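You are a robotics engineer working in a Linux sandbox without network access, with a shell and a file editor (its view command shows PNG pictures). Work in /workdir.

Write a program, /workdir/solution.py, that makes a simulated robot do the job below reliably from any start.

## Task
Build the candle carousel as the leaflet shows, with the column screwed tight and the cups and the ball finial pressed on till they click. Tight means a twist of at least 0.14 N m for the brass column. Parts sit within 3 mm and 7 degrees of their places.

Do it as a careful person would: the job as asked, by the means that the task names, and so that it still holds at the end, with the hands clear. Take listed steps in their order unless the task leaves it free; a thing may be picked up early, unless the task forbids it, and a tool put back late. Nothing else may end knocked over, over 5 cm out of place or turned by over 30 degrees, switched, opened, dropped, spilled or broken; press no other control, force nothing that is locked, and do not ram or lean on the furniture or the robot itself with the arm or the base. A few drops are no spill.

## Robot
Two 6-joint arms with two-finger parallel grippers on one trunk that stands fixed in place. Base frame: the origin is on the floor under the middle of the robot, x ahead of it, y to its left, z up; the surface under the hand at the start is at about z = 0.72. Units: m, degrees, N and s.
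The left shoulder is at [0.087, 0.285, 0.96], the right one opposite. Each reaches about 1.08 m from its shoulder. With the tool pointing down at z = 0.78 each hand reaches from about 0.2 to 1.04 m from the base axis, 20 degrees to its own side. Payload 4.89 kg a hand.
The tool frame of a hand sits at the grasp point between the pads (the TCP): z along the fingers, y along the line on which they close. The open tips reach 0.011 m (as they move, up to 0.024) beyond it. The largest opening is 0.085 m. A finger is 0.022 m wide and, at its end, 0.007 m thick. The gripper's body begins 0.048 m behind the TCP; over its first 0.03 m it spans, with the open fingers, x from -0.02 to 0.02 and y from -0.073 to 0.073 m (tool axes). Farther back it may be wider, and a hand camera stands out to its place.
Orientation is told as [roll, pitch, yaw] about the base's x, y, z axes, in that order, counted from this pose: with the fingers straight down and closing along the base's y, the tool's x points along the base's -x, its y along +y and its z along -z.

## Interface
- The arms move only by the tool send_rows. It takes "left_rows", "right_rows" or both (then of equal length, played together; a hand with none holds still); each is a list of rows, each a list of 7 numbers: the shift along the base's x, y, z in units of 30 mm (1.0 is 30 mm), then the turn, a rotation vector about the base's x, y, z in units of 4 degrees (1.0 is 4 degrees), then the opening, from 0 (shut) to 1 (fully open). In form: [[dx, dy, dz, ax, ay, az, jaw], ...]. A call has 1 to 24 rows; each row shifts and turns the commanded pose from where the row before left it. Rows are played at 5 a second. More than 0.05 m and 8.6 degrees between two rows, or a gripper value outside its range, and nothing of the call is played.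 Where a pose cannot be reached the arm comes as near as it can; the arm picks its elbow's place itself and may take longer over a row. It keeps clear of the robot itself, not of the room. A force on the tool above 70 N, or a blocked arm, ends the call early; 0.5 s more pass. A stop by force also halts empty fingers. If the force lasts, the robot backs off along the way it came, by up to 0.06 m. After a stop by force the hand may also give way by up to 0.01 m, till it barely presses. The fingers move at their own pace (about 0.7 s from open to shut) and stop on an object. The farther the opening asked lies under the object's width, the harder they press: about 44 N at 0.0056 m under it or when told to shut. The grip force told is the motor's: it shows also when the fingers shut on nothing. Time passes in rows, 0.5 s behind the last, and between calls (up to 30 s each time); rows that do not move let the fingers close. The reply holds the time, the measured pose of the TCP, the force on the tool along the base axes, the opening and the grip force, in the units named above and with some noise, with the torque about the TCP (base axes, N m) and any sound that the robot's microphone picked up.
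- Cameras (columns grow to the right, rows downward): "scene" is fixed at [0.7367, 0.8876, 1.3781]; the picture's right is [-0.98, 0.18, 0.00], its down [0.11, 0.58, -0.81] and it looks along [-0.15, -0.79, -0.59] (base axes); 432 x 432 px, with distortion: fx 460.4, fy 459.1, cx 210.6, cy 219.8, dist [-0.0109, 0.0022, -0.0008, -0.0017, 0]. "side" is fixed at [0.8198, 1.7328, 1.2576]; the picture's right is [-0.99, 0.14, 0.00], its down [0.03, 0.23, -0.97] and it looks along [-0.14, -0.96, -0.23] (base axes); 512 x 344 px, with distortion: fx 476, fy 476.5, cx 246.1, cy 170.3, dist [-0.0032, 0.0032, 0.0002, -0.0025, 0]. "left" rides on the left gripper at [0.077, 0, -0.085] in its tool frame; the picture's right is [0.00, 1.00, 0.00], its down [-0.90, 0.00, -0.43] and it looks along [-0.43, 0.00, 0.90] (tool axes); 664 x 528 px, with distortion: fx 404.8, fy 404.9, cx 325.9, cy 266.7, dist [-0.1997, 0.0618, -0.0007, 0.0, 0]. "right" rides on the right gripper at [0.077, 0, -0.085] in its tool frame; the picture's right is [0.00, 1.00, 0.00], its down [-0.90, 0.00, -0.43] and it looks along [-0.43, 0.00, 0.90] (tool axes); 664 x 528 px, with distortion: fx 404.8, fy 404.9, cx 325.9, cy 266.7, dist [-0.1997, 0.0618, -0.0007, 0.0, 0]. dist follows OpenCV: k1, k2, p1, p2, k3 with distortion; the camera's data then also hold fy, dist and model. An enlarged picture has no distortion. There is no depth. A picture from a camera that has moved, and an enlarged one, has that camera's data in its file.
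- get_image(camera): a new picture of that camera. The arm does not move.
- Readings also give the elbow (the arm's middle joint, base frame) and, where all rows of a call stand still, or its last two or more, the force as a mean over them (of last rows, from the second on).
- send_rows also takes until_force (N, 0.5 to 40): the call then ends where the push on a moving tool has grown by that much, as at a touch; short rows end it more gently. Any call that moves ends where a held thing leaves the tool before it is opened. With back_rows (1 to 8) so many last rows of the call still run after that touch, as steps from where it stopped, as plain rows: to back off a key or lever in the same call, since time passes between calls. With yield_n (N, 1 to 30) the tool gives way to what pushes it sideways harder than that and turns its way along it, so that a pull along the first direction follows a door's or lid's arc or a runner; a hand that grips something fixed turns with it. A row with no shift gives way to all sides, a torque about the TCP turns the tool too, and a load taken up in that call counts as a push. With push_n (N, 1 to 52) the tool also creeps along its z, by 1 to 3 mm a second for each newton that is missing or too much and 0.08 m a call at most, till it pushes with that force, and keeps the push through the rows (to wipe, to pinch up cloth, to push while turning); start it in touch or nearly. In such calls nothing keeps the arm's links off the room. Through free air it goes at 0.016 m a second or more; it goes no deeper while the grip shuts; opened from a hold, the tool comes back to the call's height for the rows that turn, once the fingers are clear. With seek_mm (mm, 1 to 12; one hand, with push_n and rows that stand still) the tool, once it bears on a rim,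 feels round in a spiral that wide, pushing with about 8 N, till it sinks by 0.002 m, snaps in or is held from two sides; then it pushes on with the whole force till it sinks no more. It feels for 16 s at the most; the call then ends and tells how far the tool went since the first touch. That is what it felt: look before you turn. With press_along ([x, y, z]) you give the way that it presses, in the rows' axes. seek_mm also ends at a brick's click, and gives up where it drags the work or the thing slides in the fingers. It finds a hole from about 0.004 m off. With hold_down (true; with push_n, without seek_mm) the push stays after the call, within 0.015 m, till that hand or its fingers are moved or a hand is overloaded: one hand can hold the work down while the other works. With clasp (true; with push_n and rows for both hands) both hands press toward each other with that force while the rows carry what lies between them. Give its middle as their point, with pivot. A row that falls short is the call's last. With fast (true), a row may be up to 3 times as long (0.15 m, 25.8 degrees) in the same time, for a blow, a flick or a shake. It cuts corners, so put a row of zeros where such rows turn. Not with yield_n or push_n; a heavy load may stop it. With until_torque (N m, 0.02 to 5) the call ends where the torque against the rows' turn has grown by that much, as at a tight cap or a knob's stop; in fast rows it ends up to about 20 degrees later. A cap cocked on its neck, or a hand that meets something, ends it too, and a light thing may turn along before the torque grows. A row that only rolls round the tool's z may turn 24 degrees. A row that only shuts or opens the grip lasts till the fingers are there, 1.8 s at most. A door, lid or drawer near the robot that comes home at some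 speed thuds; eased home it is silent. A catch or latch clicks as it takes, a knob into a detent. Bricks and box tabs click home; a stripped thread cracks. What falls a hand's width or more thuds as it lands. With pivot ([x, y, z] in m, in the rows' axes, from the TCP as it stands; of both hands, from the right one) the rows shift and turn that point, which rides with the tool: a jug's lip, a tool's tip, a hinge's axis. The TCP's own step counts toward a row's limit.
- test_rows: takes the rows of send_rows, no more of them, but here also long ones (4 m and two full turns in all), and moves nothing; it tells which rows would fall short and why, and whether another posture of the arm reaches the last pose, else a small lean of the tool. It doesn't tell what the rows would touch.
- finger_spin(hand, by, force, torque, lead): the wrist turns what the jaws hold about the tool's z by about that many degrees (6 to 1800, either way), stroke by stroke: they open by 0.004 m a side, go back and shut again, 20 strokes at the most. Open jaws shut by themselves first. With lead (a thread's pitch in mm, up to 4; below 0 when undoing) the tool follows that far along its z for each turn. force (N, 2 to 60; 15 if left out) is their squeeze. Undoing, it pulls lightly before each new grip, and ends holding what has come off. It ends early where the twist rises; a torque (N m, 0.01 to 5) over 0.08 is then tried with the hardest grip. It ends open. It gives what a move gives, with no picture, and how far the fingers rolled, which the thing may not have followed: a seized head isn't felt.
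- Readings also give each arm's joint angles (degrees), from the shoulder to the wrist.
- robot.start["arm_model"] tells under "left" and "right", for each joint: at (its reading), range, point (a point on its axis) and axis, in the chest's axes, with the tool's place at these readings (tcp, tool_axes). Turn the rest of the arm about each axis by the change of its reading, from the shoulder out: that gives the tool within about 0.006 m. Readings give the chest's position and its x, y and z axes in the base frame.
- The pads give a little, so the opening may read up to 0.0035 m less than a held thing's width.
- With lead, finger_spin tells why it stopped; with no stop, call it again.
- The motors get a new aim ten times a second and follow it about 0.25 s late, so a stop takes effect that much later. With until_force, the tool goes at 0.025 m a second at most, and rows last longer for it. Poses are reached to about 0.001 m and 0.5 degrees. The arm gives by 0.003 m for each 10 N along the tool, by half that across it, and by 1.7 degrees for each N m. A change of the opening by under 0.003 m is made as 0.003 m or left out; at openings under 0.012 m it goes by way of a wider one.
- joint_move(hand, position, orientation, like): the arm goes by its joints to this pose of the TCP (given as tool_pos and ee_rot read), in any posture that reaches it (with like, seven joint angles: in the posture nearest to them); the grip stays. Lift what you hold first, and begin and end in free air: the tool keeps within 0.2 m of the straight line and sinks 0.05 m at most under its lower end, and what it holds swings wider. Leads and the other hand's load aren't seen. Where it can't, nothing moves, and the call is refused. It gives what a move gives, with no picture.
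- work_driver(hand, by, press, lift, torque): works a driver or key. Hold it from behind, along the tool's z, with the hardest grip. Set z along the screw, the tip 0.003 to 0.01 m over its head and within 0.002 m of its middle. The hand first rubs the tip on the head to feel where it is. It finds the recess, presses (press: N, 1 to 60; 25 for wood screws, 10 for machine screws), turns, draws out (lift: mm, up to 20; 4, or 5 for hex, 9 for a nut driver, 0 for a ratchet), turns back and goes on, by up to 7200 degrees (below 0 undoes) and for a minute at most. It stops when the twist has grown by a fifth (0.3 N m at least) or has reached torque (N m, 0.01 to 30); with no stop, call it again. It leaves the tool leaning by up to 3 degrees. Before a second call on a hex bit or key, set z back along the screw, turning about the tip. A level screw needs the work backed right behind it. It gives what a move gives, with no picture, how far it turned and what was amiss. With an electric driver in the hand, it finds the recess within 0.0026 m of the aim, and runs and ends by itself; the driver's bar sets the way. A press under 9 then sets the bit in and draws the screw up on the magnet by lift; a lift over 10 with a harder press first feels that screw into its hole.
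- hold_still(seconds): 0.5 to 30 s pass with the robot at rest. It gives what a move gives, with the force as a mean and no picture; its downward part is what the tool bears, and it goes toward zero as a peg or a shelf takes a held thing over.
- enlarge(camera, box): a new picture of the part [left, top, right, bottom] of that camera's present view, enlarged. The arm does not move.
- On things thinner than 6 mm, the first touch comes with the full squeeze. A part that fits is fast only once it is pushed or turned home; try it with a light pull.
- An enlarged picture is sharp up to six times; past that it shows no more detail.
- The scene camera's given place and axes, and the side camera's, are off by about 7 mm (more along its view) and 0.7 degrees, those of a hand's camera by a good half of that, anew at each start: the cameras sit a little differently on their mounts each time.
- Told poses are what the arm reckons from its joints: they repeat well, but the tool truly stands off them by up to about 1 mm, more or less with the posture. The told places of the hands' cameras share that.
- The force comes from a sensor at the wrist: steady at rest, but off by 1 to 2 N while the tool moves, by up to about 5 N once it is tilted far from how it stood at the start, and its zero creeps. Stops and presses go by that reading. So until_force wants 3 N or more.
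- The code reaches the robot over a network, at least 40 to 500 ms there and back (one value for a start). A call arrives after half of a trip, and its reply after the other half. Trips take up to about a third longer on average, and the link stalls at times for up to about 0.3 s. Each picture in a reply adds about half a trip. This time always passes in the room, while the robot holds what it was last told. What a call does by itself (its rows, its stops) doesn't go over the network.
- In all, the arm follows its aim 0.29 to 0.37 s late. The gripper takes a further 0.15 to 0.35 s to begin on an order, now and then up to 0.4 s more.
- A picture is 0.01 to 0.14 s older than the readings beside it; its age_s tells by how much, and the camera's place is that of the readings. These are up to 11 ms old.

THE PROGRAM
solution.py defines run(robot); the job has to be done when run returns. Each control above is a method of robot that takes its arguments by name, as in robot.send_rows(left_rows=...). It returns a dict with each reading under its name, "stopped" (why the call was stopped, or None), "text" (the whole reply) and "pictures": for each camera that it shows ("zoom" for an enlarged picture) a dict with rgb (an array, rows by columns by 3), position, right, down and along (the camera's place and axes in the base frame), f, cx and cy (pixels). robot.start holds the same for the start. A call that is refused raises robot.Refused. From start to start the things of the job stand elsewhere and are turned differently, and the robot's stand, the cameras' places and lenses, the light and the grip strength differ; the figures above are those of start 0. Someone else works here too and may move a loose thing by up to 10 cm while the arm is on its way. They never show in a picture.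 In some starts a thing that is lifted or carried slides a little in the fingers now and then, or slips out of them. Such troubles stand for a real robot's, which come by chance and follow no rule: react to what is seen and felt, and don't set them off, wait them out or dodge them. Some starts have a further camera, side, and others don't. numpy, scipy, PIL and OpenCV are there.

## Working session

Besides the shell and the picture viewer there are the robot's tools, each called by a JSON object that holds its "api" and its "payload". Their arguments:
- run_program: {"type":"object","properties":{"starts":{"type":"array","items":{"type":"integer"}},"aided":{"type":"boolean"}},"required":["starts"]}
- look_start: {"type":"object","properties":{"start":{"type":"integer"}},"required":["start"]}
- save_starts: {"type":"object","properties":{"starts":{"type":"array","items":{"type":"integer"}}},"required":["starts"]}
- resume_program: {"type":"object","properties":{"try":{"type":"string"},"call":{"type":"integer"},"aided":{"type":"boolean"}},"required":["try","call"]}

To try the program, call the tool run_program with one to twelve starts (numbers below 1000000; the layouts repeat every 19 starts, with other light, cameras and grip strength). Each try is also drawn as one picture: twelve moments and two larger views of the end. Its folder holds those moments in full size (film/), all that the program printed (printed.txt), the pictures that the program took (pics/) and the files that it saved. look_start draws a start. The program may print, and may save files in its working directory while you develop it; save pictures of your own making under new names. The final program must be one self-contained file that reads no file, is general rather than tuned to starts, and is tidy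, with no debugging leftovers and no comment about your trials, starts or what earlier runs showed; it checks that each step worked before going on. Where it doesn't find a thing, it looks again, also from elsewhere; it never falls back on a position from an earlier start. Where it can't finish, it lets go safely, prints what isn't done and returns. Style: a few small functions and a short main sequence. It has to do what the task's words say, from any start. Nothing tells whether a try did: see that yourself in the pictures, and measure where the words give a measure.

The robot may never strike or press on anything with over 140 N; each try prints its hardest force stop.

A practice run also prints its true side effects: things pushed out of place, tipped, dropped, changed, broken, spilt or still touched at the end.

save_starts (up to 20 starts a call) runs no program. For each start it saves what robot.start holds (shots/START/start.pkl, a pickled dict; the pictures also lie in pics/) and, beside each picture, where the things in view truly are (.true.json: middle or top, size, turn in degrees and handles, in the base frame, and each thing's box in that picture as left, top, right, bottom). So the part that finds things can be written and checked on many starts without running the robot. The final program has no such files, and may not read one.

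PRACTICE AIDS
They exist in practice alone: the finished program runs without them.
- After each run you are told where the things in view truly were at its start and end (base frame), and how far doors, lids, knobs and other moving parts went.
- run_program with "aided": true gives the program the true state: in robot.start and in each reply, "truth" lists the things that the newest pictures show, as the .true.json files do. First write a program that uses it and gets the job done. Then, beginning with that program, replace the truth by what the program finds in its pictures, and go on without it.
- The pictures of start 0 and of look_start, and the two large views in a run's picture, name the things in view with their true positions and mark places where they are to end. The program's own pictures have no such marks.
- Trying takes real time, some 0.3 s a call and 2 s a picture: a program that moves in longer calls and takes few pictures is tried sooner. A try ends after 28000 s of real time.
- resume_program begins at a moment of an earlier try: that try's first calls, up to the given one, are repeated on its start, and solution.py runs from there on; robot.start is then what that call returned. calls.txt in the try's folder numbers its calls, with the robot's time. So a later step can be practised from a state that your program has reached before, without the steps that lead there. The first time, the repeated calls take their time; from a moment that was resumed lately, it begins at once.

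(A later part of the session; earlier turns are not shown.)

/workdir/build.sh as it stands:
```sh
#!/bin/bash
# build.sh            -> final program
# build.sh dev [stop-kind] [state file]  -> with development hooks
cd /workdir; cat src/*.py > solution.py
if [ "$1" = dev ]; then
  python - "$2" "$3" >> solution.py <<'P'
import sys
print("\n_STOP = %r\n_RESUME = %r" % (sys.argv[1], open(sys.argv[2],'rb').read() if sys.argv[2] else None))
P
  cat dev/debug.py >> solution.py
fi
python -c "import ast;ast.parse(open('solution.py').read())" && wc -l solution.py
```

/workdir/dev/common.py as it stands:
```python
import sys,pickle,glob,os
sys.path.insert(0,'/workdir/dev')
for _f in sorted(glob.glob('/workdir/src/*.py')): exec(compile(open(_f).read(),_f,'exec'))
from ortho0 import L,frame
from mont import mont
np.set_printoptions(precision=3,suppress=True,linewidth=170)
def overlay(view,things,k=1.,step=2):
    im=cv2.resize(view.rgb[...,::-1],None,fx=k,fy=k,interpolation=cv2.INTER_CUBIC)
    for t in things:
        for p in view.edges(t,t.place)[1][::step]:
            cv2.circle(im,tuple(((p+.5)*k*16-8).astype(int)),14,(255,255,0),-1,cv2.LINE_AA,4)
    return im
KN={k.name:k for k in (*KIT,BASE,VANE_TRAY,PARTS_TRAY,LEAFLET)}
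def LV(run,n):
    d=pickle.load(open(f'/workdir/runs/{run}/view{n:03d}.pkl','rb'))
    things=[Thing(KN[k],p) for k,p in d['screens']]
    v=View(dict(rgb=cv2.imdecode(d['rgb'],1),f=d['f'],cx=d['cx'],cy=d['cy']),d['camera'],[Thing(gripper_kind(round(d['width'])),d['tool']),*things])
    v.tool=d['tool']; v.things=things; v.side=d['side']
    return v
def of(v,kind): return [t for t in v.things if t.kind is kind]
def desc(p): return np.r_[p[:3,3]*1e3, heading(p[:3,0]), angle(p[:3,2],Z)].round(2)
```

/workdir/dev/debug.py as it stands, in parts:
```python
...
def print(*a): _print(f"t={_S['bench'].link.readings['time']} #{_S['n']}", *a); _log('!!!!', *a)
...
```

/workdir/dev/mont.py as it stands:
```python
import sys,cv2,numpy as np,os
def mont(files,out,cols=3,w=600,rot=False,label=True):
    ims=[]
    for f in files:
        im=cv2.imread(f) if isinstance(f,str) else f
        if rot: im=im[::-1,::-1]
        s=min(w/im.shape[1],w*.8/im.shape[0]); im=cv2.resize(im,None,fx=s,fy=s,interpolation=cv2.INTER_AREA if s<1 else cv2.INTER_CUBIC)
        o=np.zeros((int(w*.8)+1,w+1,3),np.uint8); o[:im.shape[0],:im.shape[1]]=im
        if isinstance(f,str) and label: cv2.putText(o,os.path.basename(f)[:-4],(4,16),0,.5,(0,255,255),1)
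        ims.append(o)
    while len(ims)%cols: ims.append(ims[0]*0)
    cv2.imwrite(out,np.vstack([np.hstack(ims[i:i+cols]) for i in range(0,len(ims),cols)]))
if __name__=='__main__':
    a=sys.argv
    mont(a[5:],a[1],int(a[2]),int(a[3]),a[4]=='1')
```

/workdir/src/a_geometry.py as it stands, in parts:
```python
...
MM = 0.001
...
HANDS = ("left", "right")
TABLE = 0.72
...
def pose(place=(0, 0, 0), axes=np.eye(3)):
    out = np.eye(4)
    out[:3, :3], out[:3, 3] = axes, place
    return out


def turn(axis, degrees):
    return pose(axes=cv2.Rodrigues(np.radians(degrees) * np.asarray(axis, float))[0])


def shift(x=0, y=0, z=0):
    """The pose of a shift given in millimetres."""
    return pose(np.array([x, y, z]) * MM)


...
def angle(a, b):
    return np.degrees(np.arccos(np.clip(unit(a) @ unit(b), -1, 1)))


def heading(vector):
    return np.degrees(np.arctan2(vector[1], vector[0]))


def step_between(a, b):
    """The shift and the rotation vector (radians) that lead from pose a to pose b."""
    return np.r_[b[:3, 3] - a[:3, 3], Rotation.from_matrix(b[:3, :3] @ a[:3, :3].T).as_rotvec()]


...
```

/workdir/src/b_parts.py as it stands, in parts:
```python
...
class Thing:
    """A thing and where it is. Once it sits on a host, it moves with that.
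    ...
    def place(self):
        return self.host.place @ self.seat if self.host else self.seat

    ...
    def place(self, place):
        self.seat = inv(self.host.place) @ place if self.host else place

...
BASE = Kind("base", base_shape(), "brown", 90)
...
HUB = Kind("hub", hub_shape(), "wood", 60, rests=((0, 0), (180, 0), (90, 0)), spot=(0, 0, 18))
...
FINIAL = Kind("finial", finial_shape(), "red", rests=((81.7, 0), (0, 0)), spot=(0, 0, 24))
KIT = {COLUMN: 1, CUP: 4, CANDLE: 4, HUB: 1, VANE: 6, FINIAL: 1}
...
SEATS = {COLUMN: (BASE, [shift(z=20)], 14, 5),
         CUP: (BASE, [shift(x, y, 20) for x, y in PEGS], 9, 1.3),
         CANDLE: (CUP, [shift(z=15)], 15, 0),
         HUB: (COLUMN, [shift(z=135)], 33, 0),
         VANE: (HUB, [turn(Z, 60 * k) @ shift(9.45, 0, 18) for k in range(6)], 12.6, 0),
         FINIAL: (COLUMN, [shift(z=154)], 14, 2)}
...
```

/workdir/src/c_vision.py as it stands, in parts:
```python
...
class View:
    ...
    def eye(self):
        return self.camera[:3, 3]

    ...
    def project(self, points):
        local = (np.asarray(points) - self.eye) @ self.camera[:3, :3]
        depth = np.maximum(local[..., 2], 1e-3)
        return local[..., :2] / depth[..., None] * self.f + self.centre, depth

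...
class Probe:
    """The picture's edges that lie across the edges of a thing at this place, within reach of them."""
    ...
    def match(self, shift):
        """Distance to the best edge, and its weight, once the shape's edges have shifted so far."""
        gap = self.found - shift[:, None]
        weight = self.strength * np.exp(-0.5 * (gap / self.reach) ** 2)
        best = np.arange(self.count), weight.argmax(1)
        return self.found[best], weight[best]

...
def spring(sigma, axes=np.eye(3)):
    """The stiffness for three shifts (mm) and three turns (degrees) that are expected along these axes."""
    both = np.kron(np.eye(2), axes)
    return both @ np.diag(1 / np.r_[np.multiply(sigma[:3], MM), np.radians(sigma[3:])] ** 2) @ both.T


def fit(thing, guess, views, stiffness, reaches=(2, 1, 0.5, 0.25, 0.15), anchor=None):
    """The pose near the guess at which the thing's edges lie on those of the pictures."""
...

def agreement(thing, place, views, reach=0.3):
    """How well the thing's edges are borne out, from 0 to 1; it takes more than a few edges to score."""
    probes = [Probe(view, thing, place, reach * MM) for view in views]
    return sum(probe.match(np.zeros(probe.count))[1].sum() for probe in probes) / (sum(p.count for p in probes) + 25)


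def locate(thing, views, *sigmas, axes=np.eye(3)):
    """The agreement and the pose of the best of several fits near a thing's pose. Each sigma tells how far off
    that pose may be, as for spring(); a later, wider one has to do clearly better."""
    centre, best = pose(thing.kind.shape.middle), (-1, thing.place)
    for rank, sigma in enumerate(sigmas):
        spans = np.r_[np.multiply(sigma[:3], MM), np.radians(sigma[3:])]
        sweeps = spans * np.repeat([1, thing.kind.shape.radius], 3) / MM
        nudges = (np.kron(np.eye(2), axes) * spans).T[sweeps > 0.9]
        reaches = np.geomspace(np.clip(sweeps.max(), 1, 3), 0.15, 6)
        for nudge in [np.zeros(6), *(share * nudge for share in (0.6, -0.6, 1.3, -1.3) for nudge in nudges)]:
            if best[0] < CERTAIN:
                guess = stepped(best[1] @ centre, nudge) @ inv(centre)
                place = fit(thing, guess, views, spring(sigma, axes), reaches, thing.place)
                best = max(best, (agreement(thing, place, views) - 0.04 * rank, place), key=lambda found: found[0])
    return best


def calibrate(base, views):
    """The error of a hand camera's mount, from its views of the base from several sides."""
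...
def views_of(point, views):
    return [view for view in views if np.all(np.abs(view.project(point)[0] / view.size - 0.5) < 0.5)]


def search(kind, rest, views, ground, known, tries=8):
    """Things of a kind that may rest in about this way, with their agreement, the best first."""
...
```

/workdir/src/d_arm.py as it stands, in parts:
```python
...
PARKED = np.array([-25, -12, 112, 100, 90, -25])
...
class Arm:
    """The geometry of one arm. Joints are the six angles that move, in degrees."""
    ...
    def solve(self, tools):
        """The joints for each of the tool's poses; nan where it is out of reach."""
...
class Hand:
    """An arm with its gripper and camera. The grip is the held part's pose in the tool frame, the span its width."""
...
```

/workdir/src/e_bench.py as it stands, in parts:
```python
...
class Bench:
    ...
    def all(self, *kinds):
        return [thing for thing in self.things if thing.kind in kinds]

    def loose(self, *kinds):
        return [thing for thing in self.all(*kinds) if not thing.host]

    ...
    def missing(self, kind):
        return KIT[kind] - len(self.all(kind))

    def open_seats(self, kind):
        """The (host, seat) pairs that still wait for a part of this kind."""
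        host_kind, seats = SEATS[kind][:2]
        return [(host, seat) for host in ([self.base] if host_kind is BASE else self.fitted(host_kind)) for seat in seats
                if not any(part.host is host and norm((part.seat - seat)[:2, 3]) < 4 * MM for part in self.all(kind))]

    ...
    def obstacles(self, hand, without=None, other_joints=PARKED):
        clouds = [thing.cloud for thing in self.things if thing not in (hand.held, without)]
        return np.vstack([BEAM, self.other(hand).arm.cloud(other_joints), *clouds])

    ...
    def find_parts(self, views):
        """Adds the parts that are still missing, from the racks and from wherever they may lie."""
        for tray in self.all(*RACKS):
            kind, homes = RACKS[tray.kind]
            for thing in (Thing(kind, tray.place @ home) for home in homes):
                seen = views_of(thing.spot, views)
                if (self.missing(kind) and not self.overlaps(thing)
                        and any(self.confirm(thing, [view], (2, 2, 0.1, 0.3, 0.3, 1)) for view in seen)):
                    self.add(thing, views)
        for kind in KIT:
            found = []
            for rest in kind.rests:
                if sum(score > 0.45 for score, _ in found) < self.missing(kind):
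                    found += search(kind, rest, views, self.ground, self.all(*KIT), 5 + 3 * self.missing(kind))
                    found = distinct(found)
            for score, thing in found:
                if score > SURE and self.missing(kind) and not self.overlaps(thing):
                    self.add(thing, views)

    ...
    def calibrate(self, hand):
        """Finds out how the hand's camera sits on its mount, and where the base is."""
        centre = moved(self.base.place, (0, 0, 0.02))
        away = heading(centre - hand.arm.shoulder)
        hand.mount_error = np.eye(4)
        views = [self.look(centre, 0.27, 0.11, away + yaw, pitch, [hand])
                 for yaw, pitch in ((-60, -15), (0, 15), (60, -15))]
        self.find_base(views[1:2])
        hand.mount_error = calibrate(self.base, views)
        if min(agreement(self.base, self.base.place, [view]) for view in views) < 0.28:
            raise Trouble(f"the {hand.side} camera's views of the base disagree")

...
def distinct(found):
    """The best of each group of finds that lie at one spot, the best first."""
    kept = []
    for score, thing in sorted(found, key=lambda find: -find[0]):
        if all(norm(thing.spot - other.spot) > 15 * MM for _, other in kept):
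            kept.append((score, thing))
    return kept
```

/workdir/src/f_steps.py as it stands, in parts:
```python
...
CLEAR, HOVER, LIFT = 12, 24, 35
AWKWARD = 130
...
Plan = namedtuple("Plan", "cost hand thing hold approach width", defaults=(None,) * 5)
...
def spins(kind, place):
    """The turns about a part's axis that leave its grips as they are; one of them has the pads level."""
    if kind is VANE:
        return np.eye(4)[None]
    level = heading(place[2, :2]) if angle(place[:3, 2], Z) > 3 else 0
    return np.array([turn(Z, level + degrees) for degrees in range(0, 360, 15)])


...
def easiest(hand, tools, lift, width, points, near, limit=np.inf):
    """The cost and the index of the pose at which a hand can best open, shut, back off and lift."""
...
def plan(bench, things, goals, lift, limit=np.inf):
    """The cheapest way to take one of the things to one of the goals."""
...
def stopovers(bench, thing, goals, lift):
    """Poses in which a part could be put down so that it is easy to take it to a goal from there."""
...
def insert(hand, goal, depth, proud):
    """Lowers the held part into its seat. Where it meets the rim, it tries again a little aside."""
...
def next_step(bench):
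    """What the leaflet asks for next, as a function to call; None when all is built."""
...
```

View /workdir/v/a.jpg

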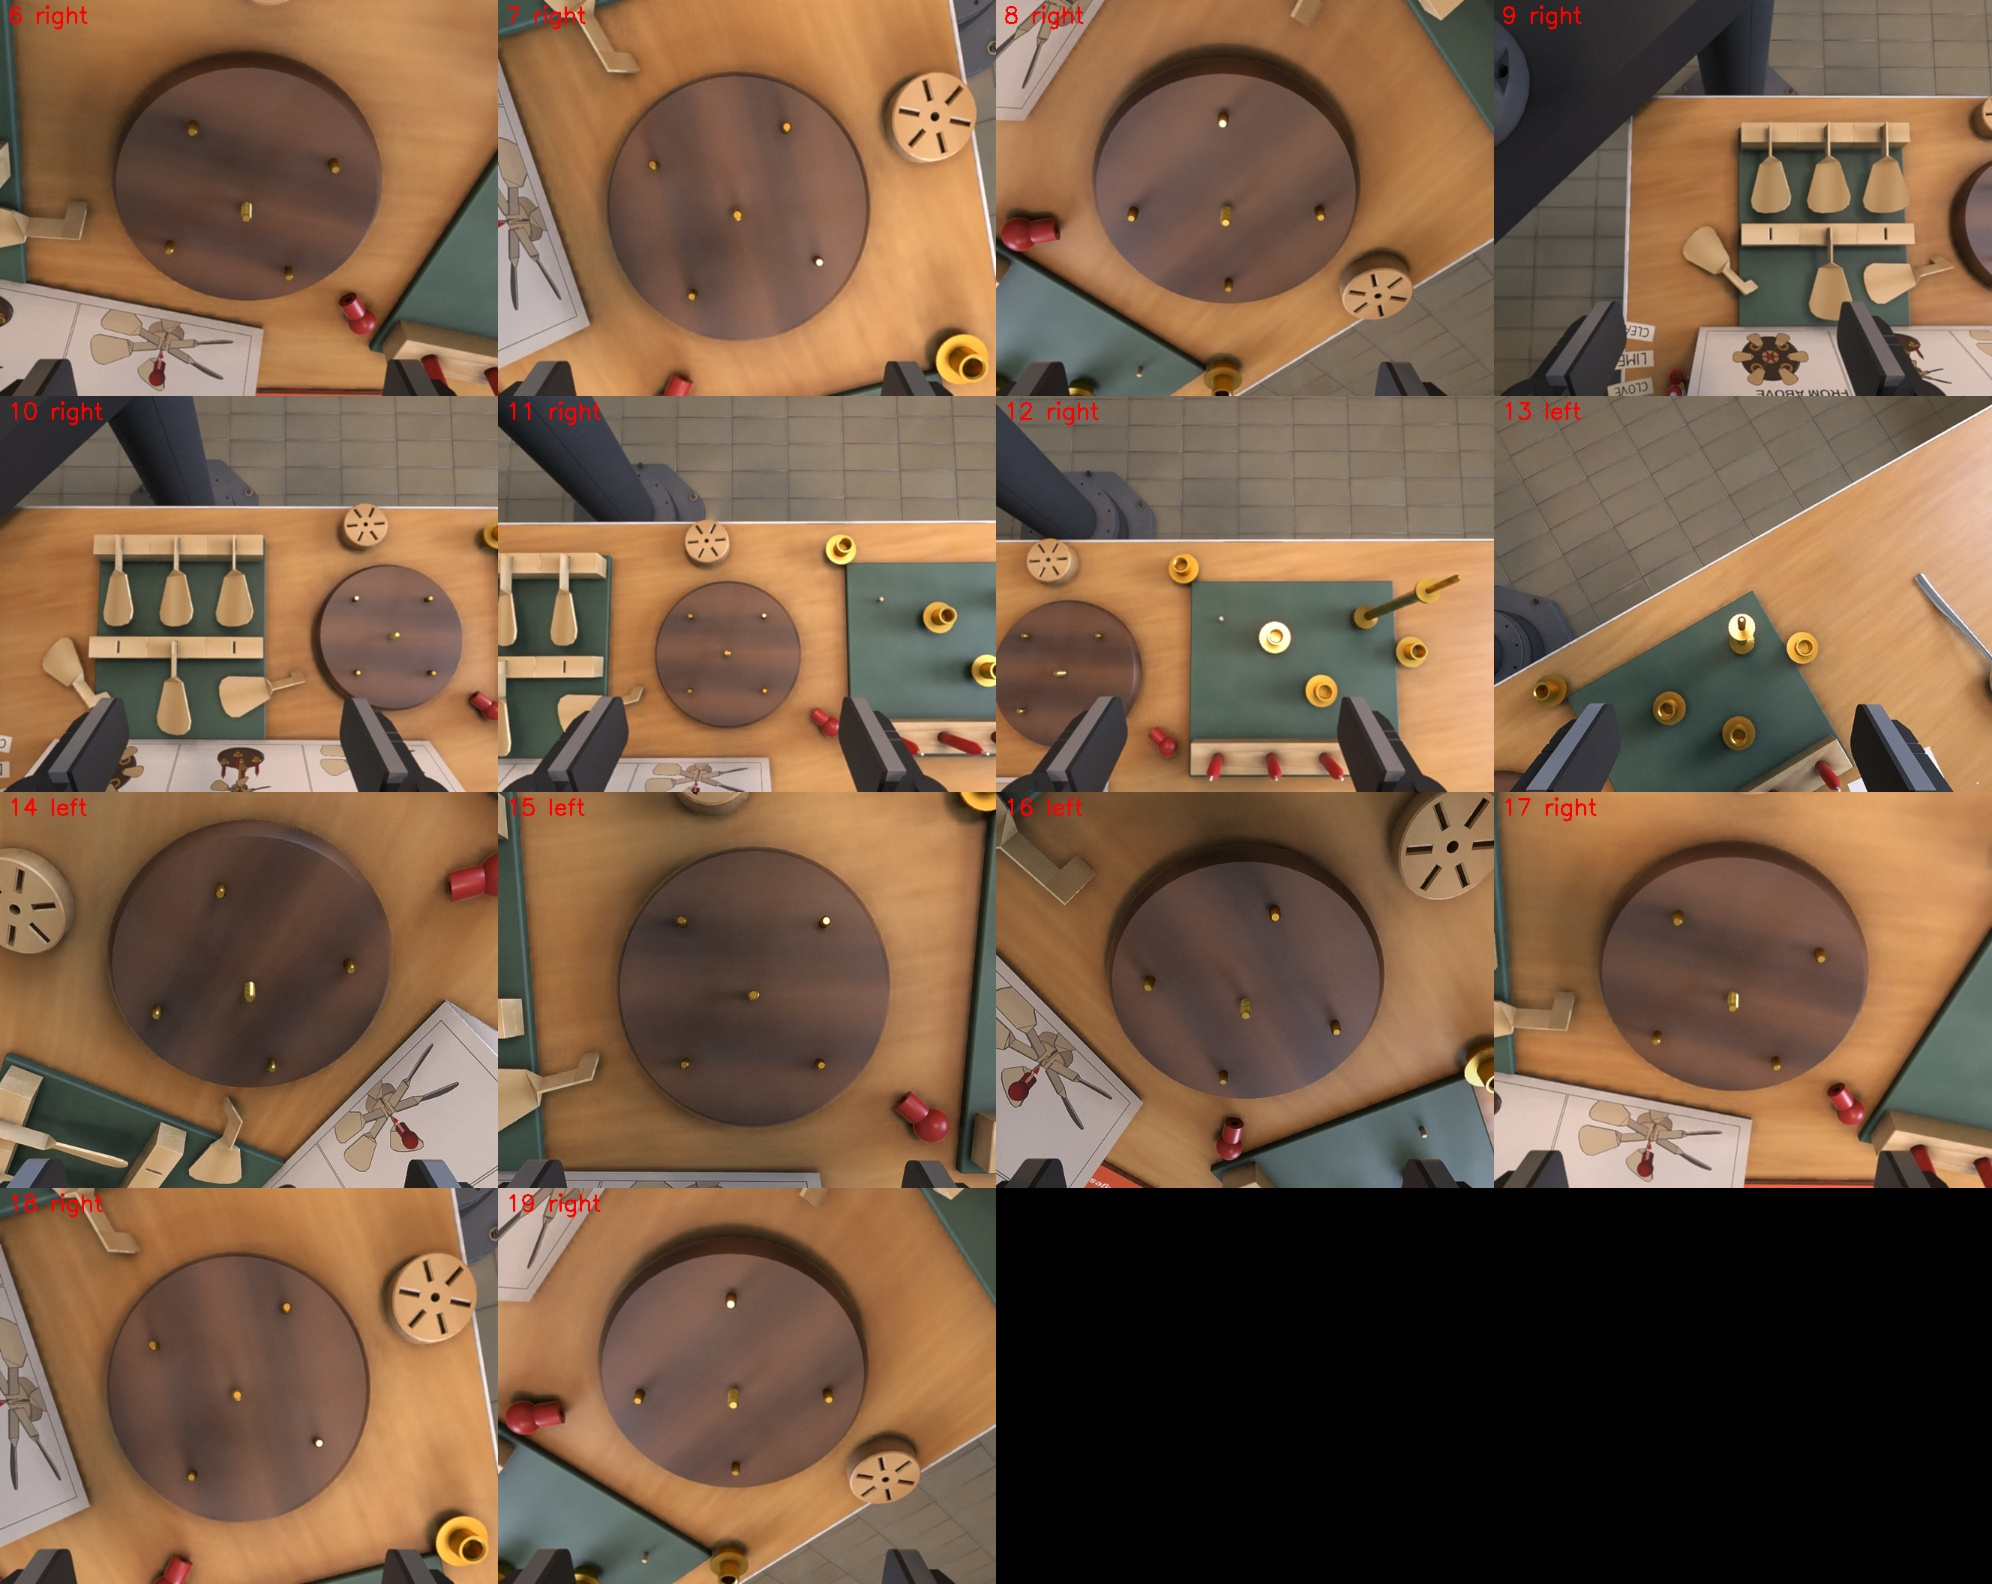

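```bash
cd /workdir && grep -A22 stock runs/014_start2/log.txt | cut -c1-150; cat > /tmp/a.py <<'E'
exec(open('/workdir/dev/common.py').read())
def cal(run,ns,base0):
    views=[LV(run,n) for n in ns]
    base=Thing(BASE,base0)
    for v in views: v.screens[1:]=[t for t in v.things if t.kind is not BASE]
    found = search(BASE, BASE.rests[0], views[1:2], lambda points: TABLE + 0 * points[:,0], [], 4)
    print([(round(s,2),desc(t.place)) for s,t in found])
    p=found[0][1].place
    base.place=pose([*p[:2,3],TABLE])@turn(Z,heading(p[:3,0]))
    e=calibrate(base,views); d=step_between(np.eye(4),e)
    print(run,ns,desc(base.place),d[:3]/MM,np.degrees(d[3:]),[round(agreement(base,base.place,[v]),2) for v in views])
    return [overlay(v,[base]) for v in views]
b=pose([.573,-.078,.72])@turn(Z,45)
ims=cal('015_start2',[6,7,8],b)+cal('015_start2',[17,18,19],b)+cal('015_start2',[14,15,16],b)
cal('014_start2',[6,7,8],b);cal('014_start2',[9,10,11],b)
cv2.imwrite('v/a.jpg',np.vstack([np.hstack(ims[i:i+3]) for i in range(0,len(ims),3)]))
E
OMP_NUM_THREADS=1 python /tmp/a.py
```

```text
stock: missing {} base [573.07 -78.04 719.97] fitted 0 cpu 63
       candle [758.44 -21.2  771.  ] tilt 0 0.3
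       candle [797.98  19.69 771.  ] tilt 0 0.3
       candle [837.35  59.44 771.  ] tilt 0 0.3
       candle [876.8   99.29 771.  ] tilt 0 0.3
       vane [ 339.9  -263.78  755.36] tilt 3 0.3
       vane [ 383.21 -219.74  755.36] tilt 3 0.3
       vane [ 426.18 -175.98  755.37] tilt 3 0.3
       vane [ 462.43 -298.26  755.37] tilt 3 0.3
       column [764.78 200.44 746.  ] tilt 0 0.3
       cup [829.91 212.09 734.97] tilt 0 0.3
       cup [786.33 108.73 743.03] tilt 0 0.3
       cup [580.06  97.09 735.05] tilt 0 0.3
       cup [709.8  114.07 743.06] tilt 0 0.3
       hub [ 476.44 -211.42  752.96] tilt 90 0.3
       vane [ 504.68 -237.41  732.36] tilt 31 2
       vane [ 335.68 -360.86  726.33] tilt 34 0.3
       finial [710.39 -52.81 734.56] tilt 79 2
[array([ 2.03,  1.85,  4.29,  0.51,  0.4 , -0.43]), array([ 5.12,  2.53, -5.37,  0.41,  0.45, -0.28])]
== column call 25 t=47.2 cpu=63
[(np.float64(0.46), array([578.97, -83.27, 714.25,  44.93,   0.  ])), (np.float64(0.46), array([578.97, -83.27, 714.25,  44.85,   0.  ])), (np.float64(0.43), array([578.99, -83.26, 714.29,  49.83,   0.  ])), (np.float64(0.41), array([578.98, -83.26, 714.28,   0.94,   0.  ]))]
015_start2 [6, 7, 8] [574.23 -77.07 719.97  45.75   0.  ] [ 5.07   1.443 -5.147] [ 0.197  0.524 -0.537] [np.float64(0.53), np.float64(0.26), np.float64(0.54)]
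[(np.float64(0.46), array([578.79, -83.34, 714.06,  44.9 ,   0.  ])), (np.float64(0.46), array([578.78, -83.34, 714.06,  45.06,   0.  ])), (np.float64(0.45), array([578.79, -83.34, 714.07,  45.13,   0.  ])), (np.float64(0.45), array([578.8 , -83.33, 714.08,  45.91,   0.  ]))]
015_start2 [17, 18, 19] [574.32 -77.07 719.95  45.57   0.01] [ 5.356  2.841 -5.423] [ 0.437  0.497 -0.387] [np.float64(0.47), np.float64(0.41), np.float64(0.5)]
[(np.float64(0.41), array([570.24, -80.19, 723.73,  44.97,   0.  ])), (np.float64(0.4), array([570.23, -80.19, 723.72,  44.91,   0.  ])), (np.float64(0.4), array([570.24, -80.19, 723.73,  44.99,   0.  ])), (np.float64(0.4), array([570.23, -80.19, 723.72,  44.94,   0.  ]))]
015_start2 [14, 15, 16] [572.89 -77.92 720.02  45.1    0.  ] [2.671 0.945 4.249] [ 0.307  0.193 -0.16 ] [np.float64(0.49), np.float64(0.44), np.float64(0.56)]
[(np.float64(0.46), array([578.98, -83.2 , 714.26,  45.05,   0.  ])), (np.float64(0.46), array([578.98, -83.2 , 714.26,  45.09,   0.  ])), (np.float64(0.46), array([578.98, -83.2 , 714.26,  45.07,   0.  ])), (np.float64(0.41), array([578.99, -83.2 , 714.28,  12.18,   0.  ]))]
014_start2 [6, 7, 8] [574.63 -77.39 719.95  45.42   0.01] [ 4.905  2.328 -5.432] [ 0.362  0.472 -0.246] [np.float64(0.38), np.float64(0.42), np.float64(0.5)]
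[(np.float64(0.4), array([570.42, -80.66, 723.4 ,  44.89,   0.  ])), (np.float64(0.4), array([570.42, -80.66, 723.4 ,  44.89,   0.  ])), (np.float64(0.4), array([570.43, -80.65, 723.4 ,  44.91,   0.  ])), (np.float64(0.37), array([570.43, -80.64, 723.41,  40.07,   0.  ]))]
014_start2 [9, 10, 11] [573.07 -78.03 719.97  45.45   0.  ] [2.042 1.879 4.29 ] [ 0.514  0.4   -0.439] [np.float64(0.47), np.float64(0.4), np.float64(0.54)]
```

```bash
cd /workdir && cat >> dev/common.py <<'E'
class FakeBench(Bench):
    def __init__(self,run,state=None):
        state=state or sorted(glob.glob(f'/workdir/runs/{run}/state*.pkl'))[0]
        s=pickle.load(open(state if '/' in str(state) else f'/workdir/runs/{run}/state{state:04d}.pkl','rb'))
        self.frame=s['frame']; self.s=s
        self.things=[Thing(KN[d[0]],d[1]) for d in s['things']]
        for t,d in zip(self.things,s['things']): t.host,t.doubt,t.fast=None if d[2] is None else self.things[d[2]],d[3],d[4]
        self.base=self.all(BASE)[0]
        self.hands=[]
        for side,d in zip(HANDS,s['hands']):
            h=Hand.__new__(Hand); h.side=side; h.arm=Arm(side,np.array([0,0,.96])); h.held=None
            h.mount,h.mount_error,h.opening,h.lens,h.picture_size=d
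            h.link=type('L',(),{})(); h.link.readings={side+'_joint angles':list(np.insert(PARKED,2,0))}
            self.hands.append(h)
        self.active=self.hands[s['active']]
def sweep_views(run,b,ns,correct=True):
    views=[LV(run,n) for n in ns]
    for v in views:
        if correct: v.camera=v.camera@b.hands[HANDS.index(v.side)].mount_error
        v.screens[1:]=b.things
    return views
E
cat > /tmp/a.py <<'E'
exec(open('/workdir/dev/common.py').read())
b=FakeBench('014_start2'); b.things=[t for t in b.things if t.kind not in (HUB,FINIAL)]
views=sweep_views('014_start2',b,range(1,6))
ims=[]
for rest in HUB.rests:
    f=search(HUB,rest,views,b.ground,b.all(*KIT),8)
    print([(round(s,2),desc(t.place),t.doubt) for s,t in f])
t=Thing(HUB,pose([.466,-.005,.72])@turn(Z,-130))
for v in views_of(t.spot,views):
    s,t.place=locate(t,[v],(3,3,.3,.3,.3,10)); print(s,desc(t.place))
    c=v.project(t.spot)[0].astype(int); im=overlay(v,[t],4); im=cv2.copyMakeBorder(im,200,200,200,200,0); ims.append(im[c[1]*4:c[1]*4+400,c[0]*4:c[0]*4+400])
cv2.imwrite('v/a.jpg',np.hstack(ims))
E
OMP_NUM_THREADS=1 python /tmp/a.py
```

```text
[(np.float64(0.4), array([465.46,  -4.85, 723.08,  50.87,   4.51]), 2), (np.float64(0.4), array([465.44,  -4.87, 723.1 ,  50.97,   4.55]), 2), (np.float64(0.4), array([465.44,  -4.85, 723.09,  50.95,   4.57]), 2), (np.float64(0.27), array([ 352.97, -487.49,  720.  ,    1.69,    0.01]), 0.3), (np.float64(0.27), array([ 353.04, -487.63,  720.  ,   61.53,    0.01]), 0.3), (np.float64(0.27), array([ 373.36, -509.89,  720.  ,   29.01,    0.  ]), 0.3), (np.float64(0.24), array([1098.33,  111.32,  720.  ,    7.69,    0.02]), 0.3), (np.float64(0.24), array([1099.01,  110.94,  720.  ,   10.01,    0.01]), 0.3)]
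[(np.float64(0.39), array([ 466.96,   -5.56,  741.46, -155.25,  175.08]), 2), (np.float64(0.39), array([ 466.96,   -5.55,  741.44, -136.47,  175.12]), 2), (np.float64(0.39), array([ 466.96,   -5.55,  741.45, -145.88,  175.13]), 2), (np.float64(0.39), array([ 466.95,   -5.56,  741.45, -178.81,  175.04]), 2), (np.float64(0.39), array([ 466.96,   -5.55,  741.47, -167.31,  175.09]), 2), (np.float64(0.22), array([1056.26,  223.61,  738.  , -122.64,  179.99]), 0.3), (np.float64(0.22), array([1056.1 ,  223.78,  738.  , -168.57,  179.99]), 0.3), (np.float64(0.22), array([1098.53,  111.17,  738.  , -145.41,  179.99]), 0.3)]
[(np.float64(0.39), array([ 447.66, -234.04,  752.99,  134.34,   89.97]), 0.3), (np.float64(0.39), array([ 467.81, -213.65,  753.  ,  126.91,   90.  ]), 0.3), (np.float64(0.38), array([ 369.01, -294.6 ,  753.06,  134.43,   90.35]), 0.3), (np.float64(0.37), array([ 389.22, -273.98,  753.05,  134.73,   90.34]), 0.3), (np.float64(0.36), array([ 476.66, -204.64,  753.  ,  -42.5 ,   90.03]), 0.3), (np.float64(0.33), array([ 437.86, -224.44,  753.04,  135.41,   90.29]), 0.3), (np.float64(0.08), array([1016.6 ,  112.21,  745.  , -132.79,   90.  ]), 0.3), (np.float64(0.0), array([1063.04,   72.77,  745.  , -132.47,   90.  ]), 0.3)]
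0.5162006135592642 [ 465.78   -6.26  720.03 -130.13    0.05]
0.520086744374836 [ 464.82   -5.37  720.06 -130.17    0.09]
0.4841146244314941 [ 465.83   -3.03  720.14 -129.83    0.18]
```

View /workdir/v/a.jpg

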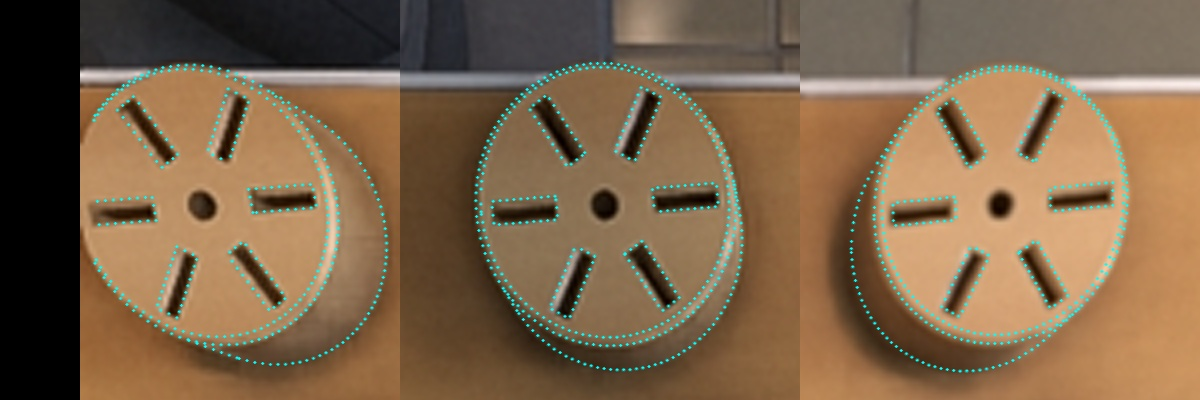

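```bash
cd /workdir && cat > /tmp/a.py <<'E'
exec(open('/workdir/dev/common.py').read())
def cal(run,ns,base0):
    views=[LV(run,n) for n in ns]
    base=Thing(BASE,base0)
    for v in views: v.screens[1:]=[t for t in v.things if t.kind is not BASE]
    found = search(BASE, BASE.rests[0], views[1:2], lambda points: TABLE + 0 * points[:,0], [], 4)
    p=found[0][1].place
    base.place=pose([*p[:2,3],TABLE])@turn(Z,heading(p[:3,0]))
    e=calibrate(base,views); d=step_between(np.eye(4),e)
    print(run,ns,desc(base.place),d[:3]/MM,np.degrees(d[3:]),[round(agreement(base,base.place,[v]),2) for v in views])
    return [overlay(v,[base],2)[100:1000,200:1100] for v in views]
b=pose([.573,-.078,.72])@turn(Z,45)
ims=cal('015_start2',[6,7,8],b)
cv2.imwrite('v/a.jpg',np.hstack(ims[:2]))
E
OMP_NUM_THREADS=1 python /tmp/a.py
```

```text
015_start2 [6, 7, 8] [574.23 -77.07 719.97  45.75   0.  ] [ 5.07   1.443 -5.147] [ 0.197  0.524 -0.537] [np.float64(0.53), np.float64(0.26), np.float64(0.54)]
```

View /workdir/v/a.jpg

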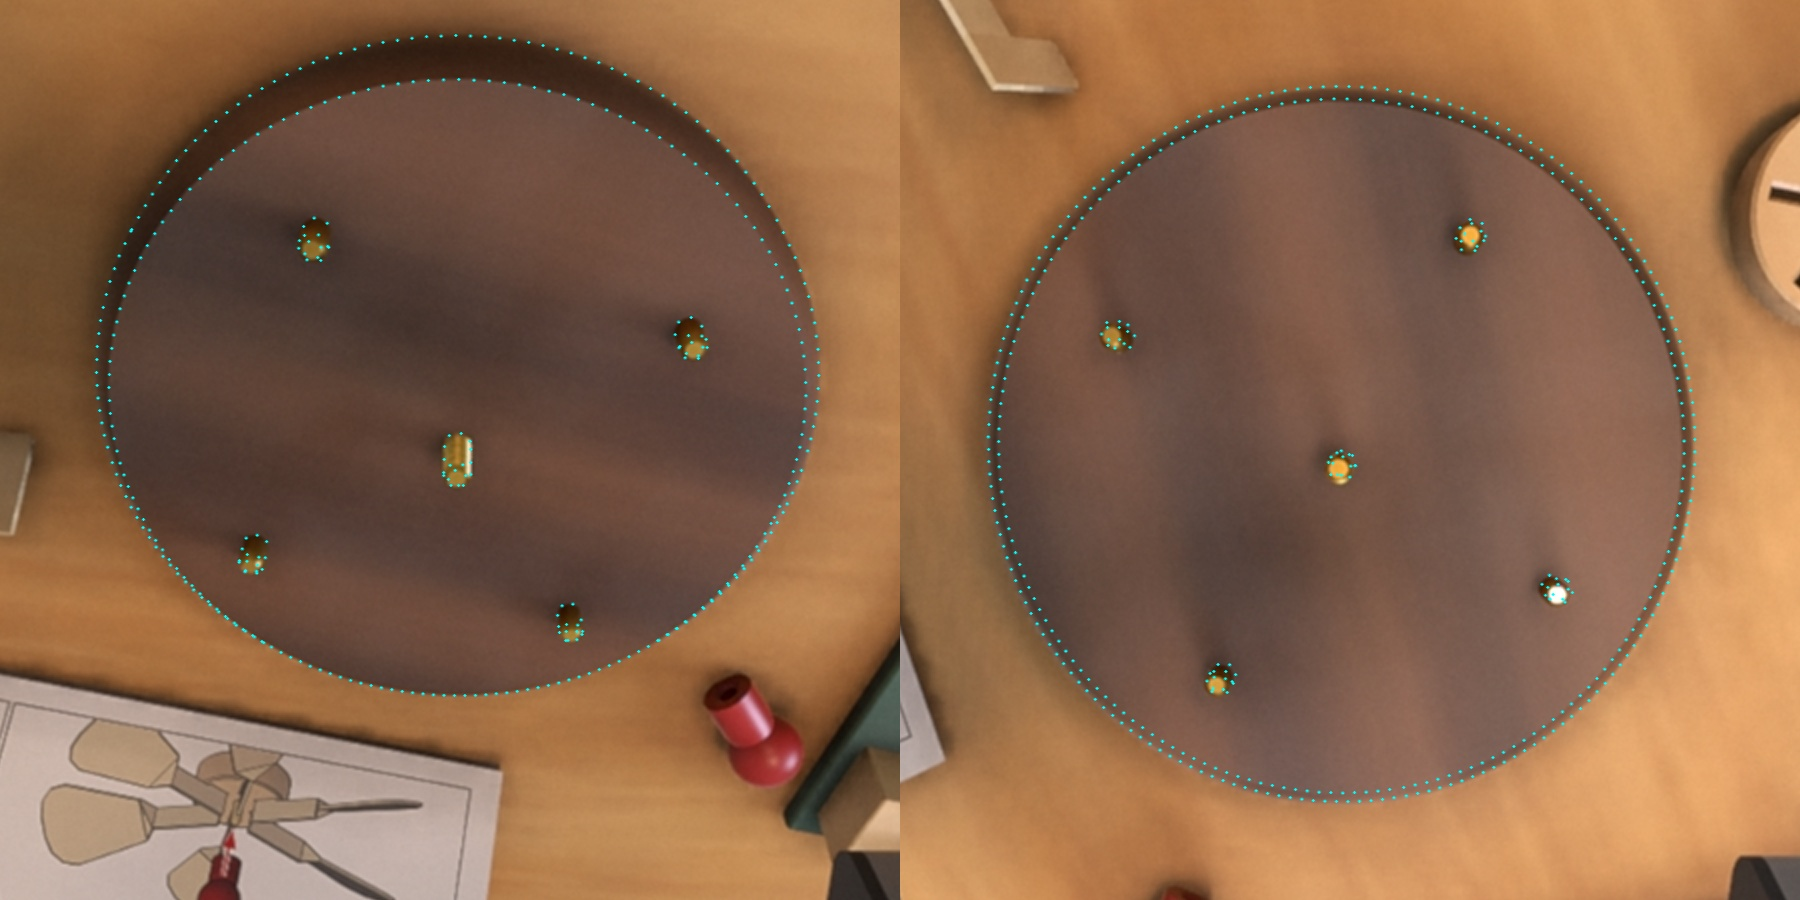

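```bash
cd /workdir && python - <<'E'
import re
p='src/c_vision.py'; s=open(p).read()
old=s[s.index('def agreement('):s.index('def locate(')]
new='''def agreement(thing, place, views):
    """How well the thing's edges are borne out, from 0 to 1; it takes more than a few edges to score.
    Of several views, each may be off a little in its own way."""
    slack = spring((1, 1, 0.02, 0.02, 0.02, 0.02)), (1.2, 0.6) * (len(views) > 1)
    probes = [Probe(view, thing, fit(thing, place, [view], *slack), 0.3 * MM) for view in views]
    return sum(probe.match(np.zeros(probe.count))[1].sum() for probe in probes) / (sum(p.count for p in probes) + 25)


'''
s=s.replace(old,new); open(p,'w').write(s)
p='src/e_bench.py'; s=open(p).read()
s=s.replace('''        if min(agreement(self.base, self.base.place, [view]) for view in views) < 0.28:
''','''        if min(agreement(self.base, self.base.place, pair) for pair in itertools.combinations(views, 2)) < 0.38:
''')
s=s.replace('''            for rest in kind.rests:
                if sum(score > 0.45 for score, _ in found) < self.missing(kind):
                    found += search(kind, rest, views, self.ground, self.all(*KIT), 5 + 3 * self.missing(kind))
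                    found = distinct(found)
''','''            for rank, rest in enumerate(kind.rests):
                if sum(score > 0.45 for score, _ in found) < self.missing(kind):
                    more = search(kind, rest, views, self.ground, self.all(*KIT), 5 + 3 * self.missing(kind))
                    found = distinct(found + [(score - 0.03 * rank, thing) for score, thing in more])
''')
open(p,'w').write(s)
E
cat > /tmp/a.py <<'E'
exec(open('/workdir/dev/common.py').read())
import time
for run,ns in (('014_start2',range(1,6)),('015_start2',range(9,14)),('014_start3',range(1,6)),('015_start1',range(1,6))):
    b=FakeBench(run); b.things=[t for t in b.things if t.kind not in KIT]
    views=sweep_views(run,b,ns)
    _s=search
    def search(*a):
        f=_s(*a); print('   ',a[0].name,[(round(s,2),t.doubt) for s,t in distinct(f)]); return f
    t=time.process_time(); b.find_parts(views); print(run,time.process_time()-t)
    search=_s
    for t in b.loose(*KIT): print(t.kind.name,t.spot*1e3,round(angle(t.place[:3,2],Z)),t.doubt)
E
OMP_NUM_THREADS=1 python /tmp/a.py | sed 's/np.float64//g' | grep -v '^candle'
```

```text
    column [((0.62), 0.3), ((0.19), 0.3), ((0.18), 0.3), ((0.17), 2), ((0.16), 0.3), ((0.11), 0.3), ((0.1), 0.3)]
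    cup [((0.61), 0.3), ((0.61), 0.3), ((0.57), 0.3), ((0.56), 0.3)]
    hub [((0.51), 0.3), ((0.27), 0.3), ((0.27), 0.3), ((0.24), 0.3)]
    vane [((0.58), 2), ((0.5), 2), ((0.33), 0.3), ((0.29), 0.3)]
    finial [((0.53), 0.3), ((0.33), 0.3), ((0.3), 2), ((0.29), 0.3), ((0.28), 2)]
014_start2 26.606051522
vane [ 339.896 -263.783  755.357] 3 0.3
vane [ 383.206 -219.74   755.364] 3 0.3
vane [ 426.176 -175.976  755.366] 3 0.3
vane [ 462.429 -298.258  755.366] 3 0.3
column [764.777 200.437 746.004] 0 0.3
cup [786.33  108.734 743.027] 0 0.3
cup [709.805 114.072 743.058] 0 0.3
cup [829.911 212.092 734.968] 0 0.3
cup [580.059  97.094 735.048] 0 0.3
hub [465.37   -5.48  738.053] 0 0.3
vane [ 504.754 -237.449  732.353] 31 2
vane [ 336.292 -360.713  726.48 ] 36 2
finial [710.958 -53.251 731.006] 82 0.3
    column [((0.59), 0.3), ((0.21), 0.3), ((0.18), 0.3), ((0.17), 0.3), ((0.17), 0.3), ((0.14), 0.3)]
    cup [((0.63), 0.3), ((0.61), 0.3), ((0.58), 0.3), ((0.58), 0.3)]
    hub [((0.52), 0.3), ((0.21), 0.3)]
    vane [((0.56), 2), ((0.5), 2), ((0.32), 0.3), ((0.3), 0.3), ((0.28), 0.3), ((0.26), 0.3), ((0.26), 0.3), ((0.24), 0.3), ((0.15), 0.3)]
    finial [((0.52), 2), ((0.34), 2), ((0.27), 0.3)]
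015_start2 25.092500333999997
vane [ 339.301 -263.234  755.369] 3 0.3
vane [ 382.7   -218.926  755.362] 3 0.3
vane [ 426.142 -174.584  755.353] 3 0.3
vane [ 462.433 -297.816  755.388] 3 0.3
column [766.265 200.503 746.02 ] 0 0.3
cup [830.636 211.594 735.015] 0 0.3
cup [788.781 109.682 743.068] 0 0.3
cup [582.558  97.931 735.088] 0 0.3
cup [711.621 114.442 743.093] 0 0.3
hub [467.085  -4.185 737.99 ] 0 0.3
vane [ 504.959 -236.726  732.224] 31 2
vane [ 336.63  -359.907  724.387] 37 2
finial [713.573 -51.763 730.016] 76 2
    column [((0.6), 0.3), ((0.18), 0.3), ((0.17), 0.3), ((0.16), 0.3), ((0.14), 0.3), ((0.11), 0.3)]
    cup [((0.61), 0.3), ((0.61), 0.3), ((0.61), 0.3), ((0.61), 0.3)]
    hub [((0.55), 2), ((0.25), 0.3), ((0.19), 2), ((0.19), 0.3)]
    vane [((0.66), 0.3), ((0.61), 2), ((0.52), 2), ((0.3), 0.3), ((0.29), 2), ((0.28), 0.3), ((0.28), 0.3), ((0.24), 0.3), ((0.09), 0.3)]
    finial [((0.47), 2), ((0.33), 0.3), ((0.27), 0.3), ((0.2), 0.3), ((0.12), 0.3)]
014_start3 27.296784062
vane [ 408.524 -333.254  755.363] 3 0.3
vane [ 451.866 -289.521  755.367] 3 0.3
vane [ 530.743 -368.907  755.371] 3 0.3
column [836.54  128.932 746.003] 0 0.3
cup [857.723  36.746 743.026] 0 0.3
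cup [745.373  22.129 743.004] 0 0.3
cup [925.949  83.995 743.021] 0 0.3
cup [818.127  -2.708 743.03 ] 0 0.3
hub [842.854 207.868 741.944] 10 2
vane [ 366.756 -379.63   726.33 ] 34 0.3
vane [ 528.051 -206.248  730.357] 51 2
vane [ 435.544 -424.167  728.066] 38 2
finial [ 794.844 -135.126  730.558] 95 2
    column [((0.59), 0.3), ((0.2), 0.3), ((0.17), 0.3), ((0.15), 0.3), ((0.12), 2)]
    cup [((0.56), 0.3), ((0.54), 0.3), ((0.54), 0.3), ((0.53), 0.3)]
    hub [((0.51), 0.3), ((0.26), 0.3), ((0.25), 0.3)]
    vane [((0.64), 0.3), ((0.37), 2), ((0.31), 0.3), ((0.29), 0.3), ((0.23), 0.3), ((0.16), 2)]
    finial [((0.47), 2), ((0.34), 0.3), ((0.33), 0.3), ((0.28), 0.3), ((0.24), 0.3)]
015_start1 25.408575995999996
vane [ 479.561 -119.68   755.364] 3 0.3
vane [524.273 -77.957 755.361] 3 0.3
vane [567.737 -34.322 755.36 ] 3 0.3
vane [ 603.445 -156.806  755.348] 3 0.3
vane [ 646.928 -113.314  755.364] 3 0.3
column [907.51  341.269 746.018] 0 0.3
cup [928.783 249.65  743.033] 0 0.3
cup [871.546 267.264 743.054] 0 0.3
cup [1000.883  296.214  743.016] 0 0.3
cup [803.436 333.613 735.031] 0 0.3
hub [764.55  226.17  745.994] 0 0.3
vane [ 457.974 -192.315  726.363] 34 0.3
finial [583.541 130.407 729.679] 74 2
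```

```bash
cd /workdir && sed -i 's/                if score > SURE and self.missing(kind) and not self.overlaps(thing):/                if score > 0.39 and self.missing(kind) and not self.overlaps(thing):/' src/e_bench.py && grep -n "0.39" src/e_bench.py && cat > dev/tp.py <<'E'
exec(open('/workdir/dev/common.py').read())
import time
def simulate(run,verbose=True):
    """Plans the whole job offline from the first state of a run."""
    b=FakeBench(run); out=[]
    while True:
        step=next_step(b)
        if not step: break
        if step.func is make_fast:
            p=step.args[1]; p.fast=True; p.seat=p.seat@shift(z=-SEATS[p.kind][3]); continue
        kind=step.args[1]; seats=b.open_seats(kind); goals=[h.place@s for h,s in seats]; lift=SEATS[kind][2]+HOVER
        t=time.process_time()
        parts=sorted(b.loose(kind),key=lambda p:-p.place[2,2])
        if not parts: out.append(f'{kind.name}:MISSING'); break
        way=plan(b,parts,goals,lift); note=''
        for part in parts if way.cost>AWKWARD else []:
            places=stopovers(b,part,goals,lift)
            first=plan(b,[part],places,LIFT,way.cost) if places else Plan(np.inf)
            if first.hand:
                tools=np.vstack([g@spins(kind,g) for g in places])@first.hold
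                _,k=easiest(first.hand,tools,LIFT,first.width,b.obstacles(first.hand,part),PARKED)
                part.place=places[k*len(places)//len(tools)]; note=f'({way.cost:.0f}>{first.cost:.0f})'
                way=plan(b,[part],goals,lift); break
        if not way.hand: out.append(f'{kind.name}:NOWAY'); break
        tools=np.vstack([g@spins(kind,g) for g in goals])@way.hold
        _,k=easiest(way.hand,tools,lift,way.width,b.obstacles(way.hand,way.thing),way.hand.arm.solve(way.thing.place@way.approach))
        p=way.thing; tilt=angle(p.place[:3,2],Z); lean=angle(way.hold[:3,1],way.approach[:3,1]); tt=angle((p.place@way.approach)[:3,2],-Z)
        p.host,p.seat=seats[k*len(goals)//len(tools)]; p.seat=p.seat@shift(z=SEATS[kind][3]); b.active=way.hand
        out.append(f"{kind.name[:3]}{'' if tilt<5 else '/%d'%tilt}:{way.hand.side[0]}{way.cost:.0f}{note}"+(f" t{tt:.0f}h{angle(way.hold[:3,2],-Z):.0f}l{lean:.0f}" if tilt>5 else '')+(f' [{time.process_time()-t:.0f}s]' if time.process_time()-t>5 else ''))
    print(run,'; '.join(out),flush=True)
if __name__=='__main__':
    for run in sys.argv[1:]: simulate(run)
E
OMP_NUM_THREADS=1 python dev/tp.py 015_start1 015_start3; ./build.sh dev none
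```

```text
148:                if score > 0.39 and self.missing(kind) and not self.overlaps(thing):
015_start1 col:l7; cup:l14; cup:l14; cup:l15; cup:l26; can:l13; can:l13; can:l21; can:l26; hub:l14; van:l37; van:l40; van:l41; van:l41; van:l42; van/34:r82 t17h0l20; finial:NOWAY
015_start3 col:l7; cup:l14; cup:l14; cup:l15; cup:l19; can:l13; can:l17; can:l24; can:l24; hub/9:l20 t0h10l0; van:l38; van:l41; van:l43; van/34:l70 t17h0l20; van/34:r98 t22h10l10; van/34:l73(160>132) t34h0l0 [11s]; finial:NOWAY
1625 solution.py
```

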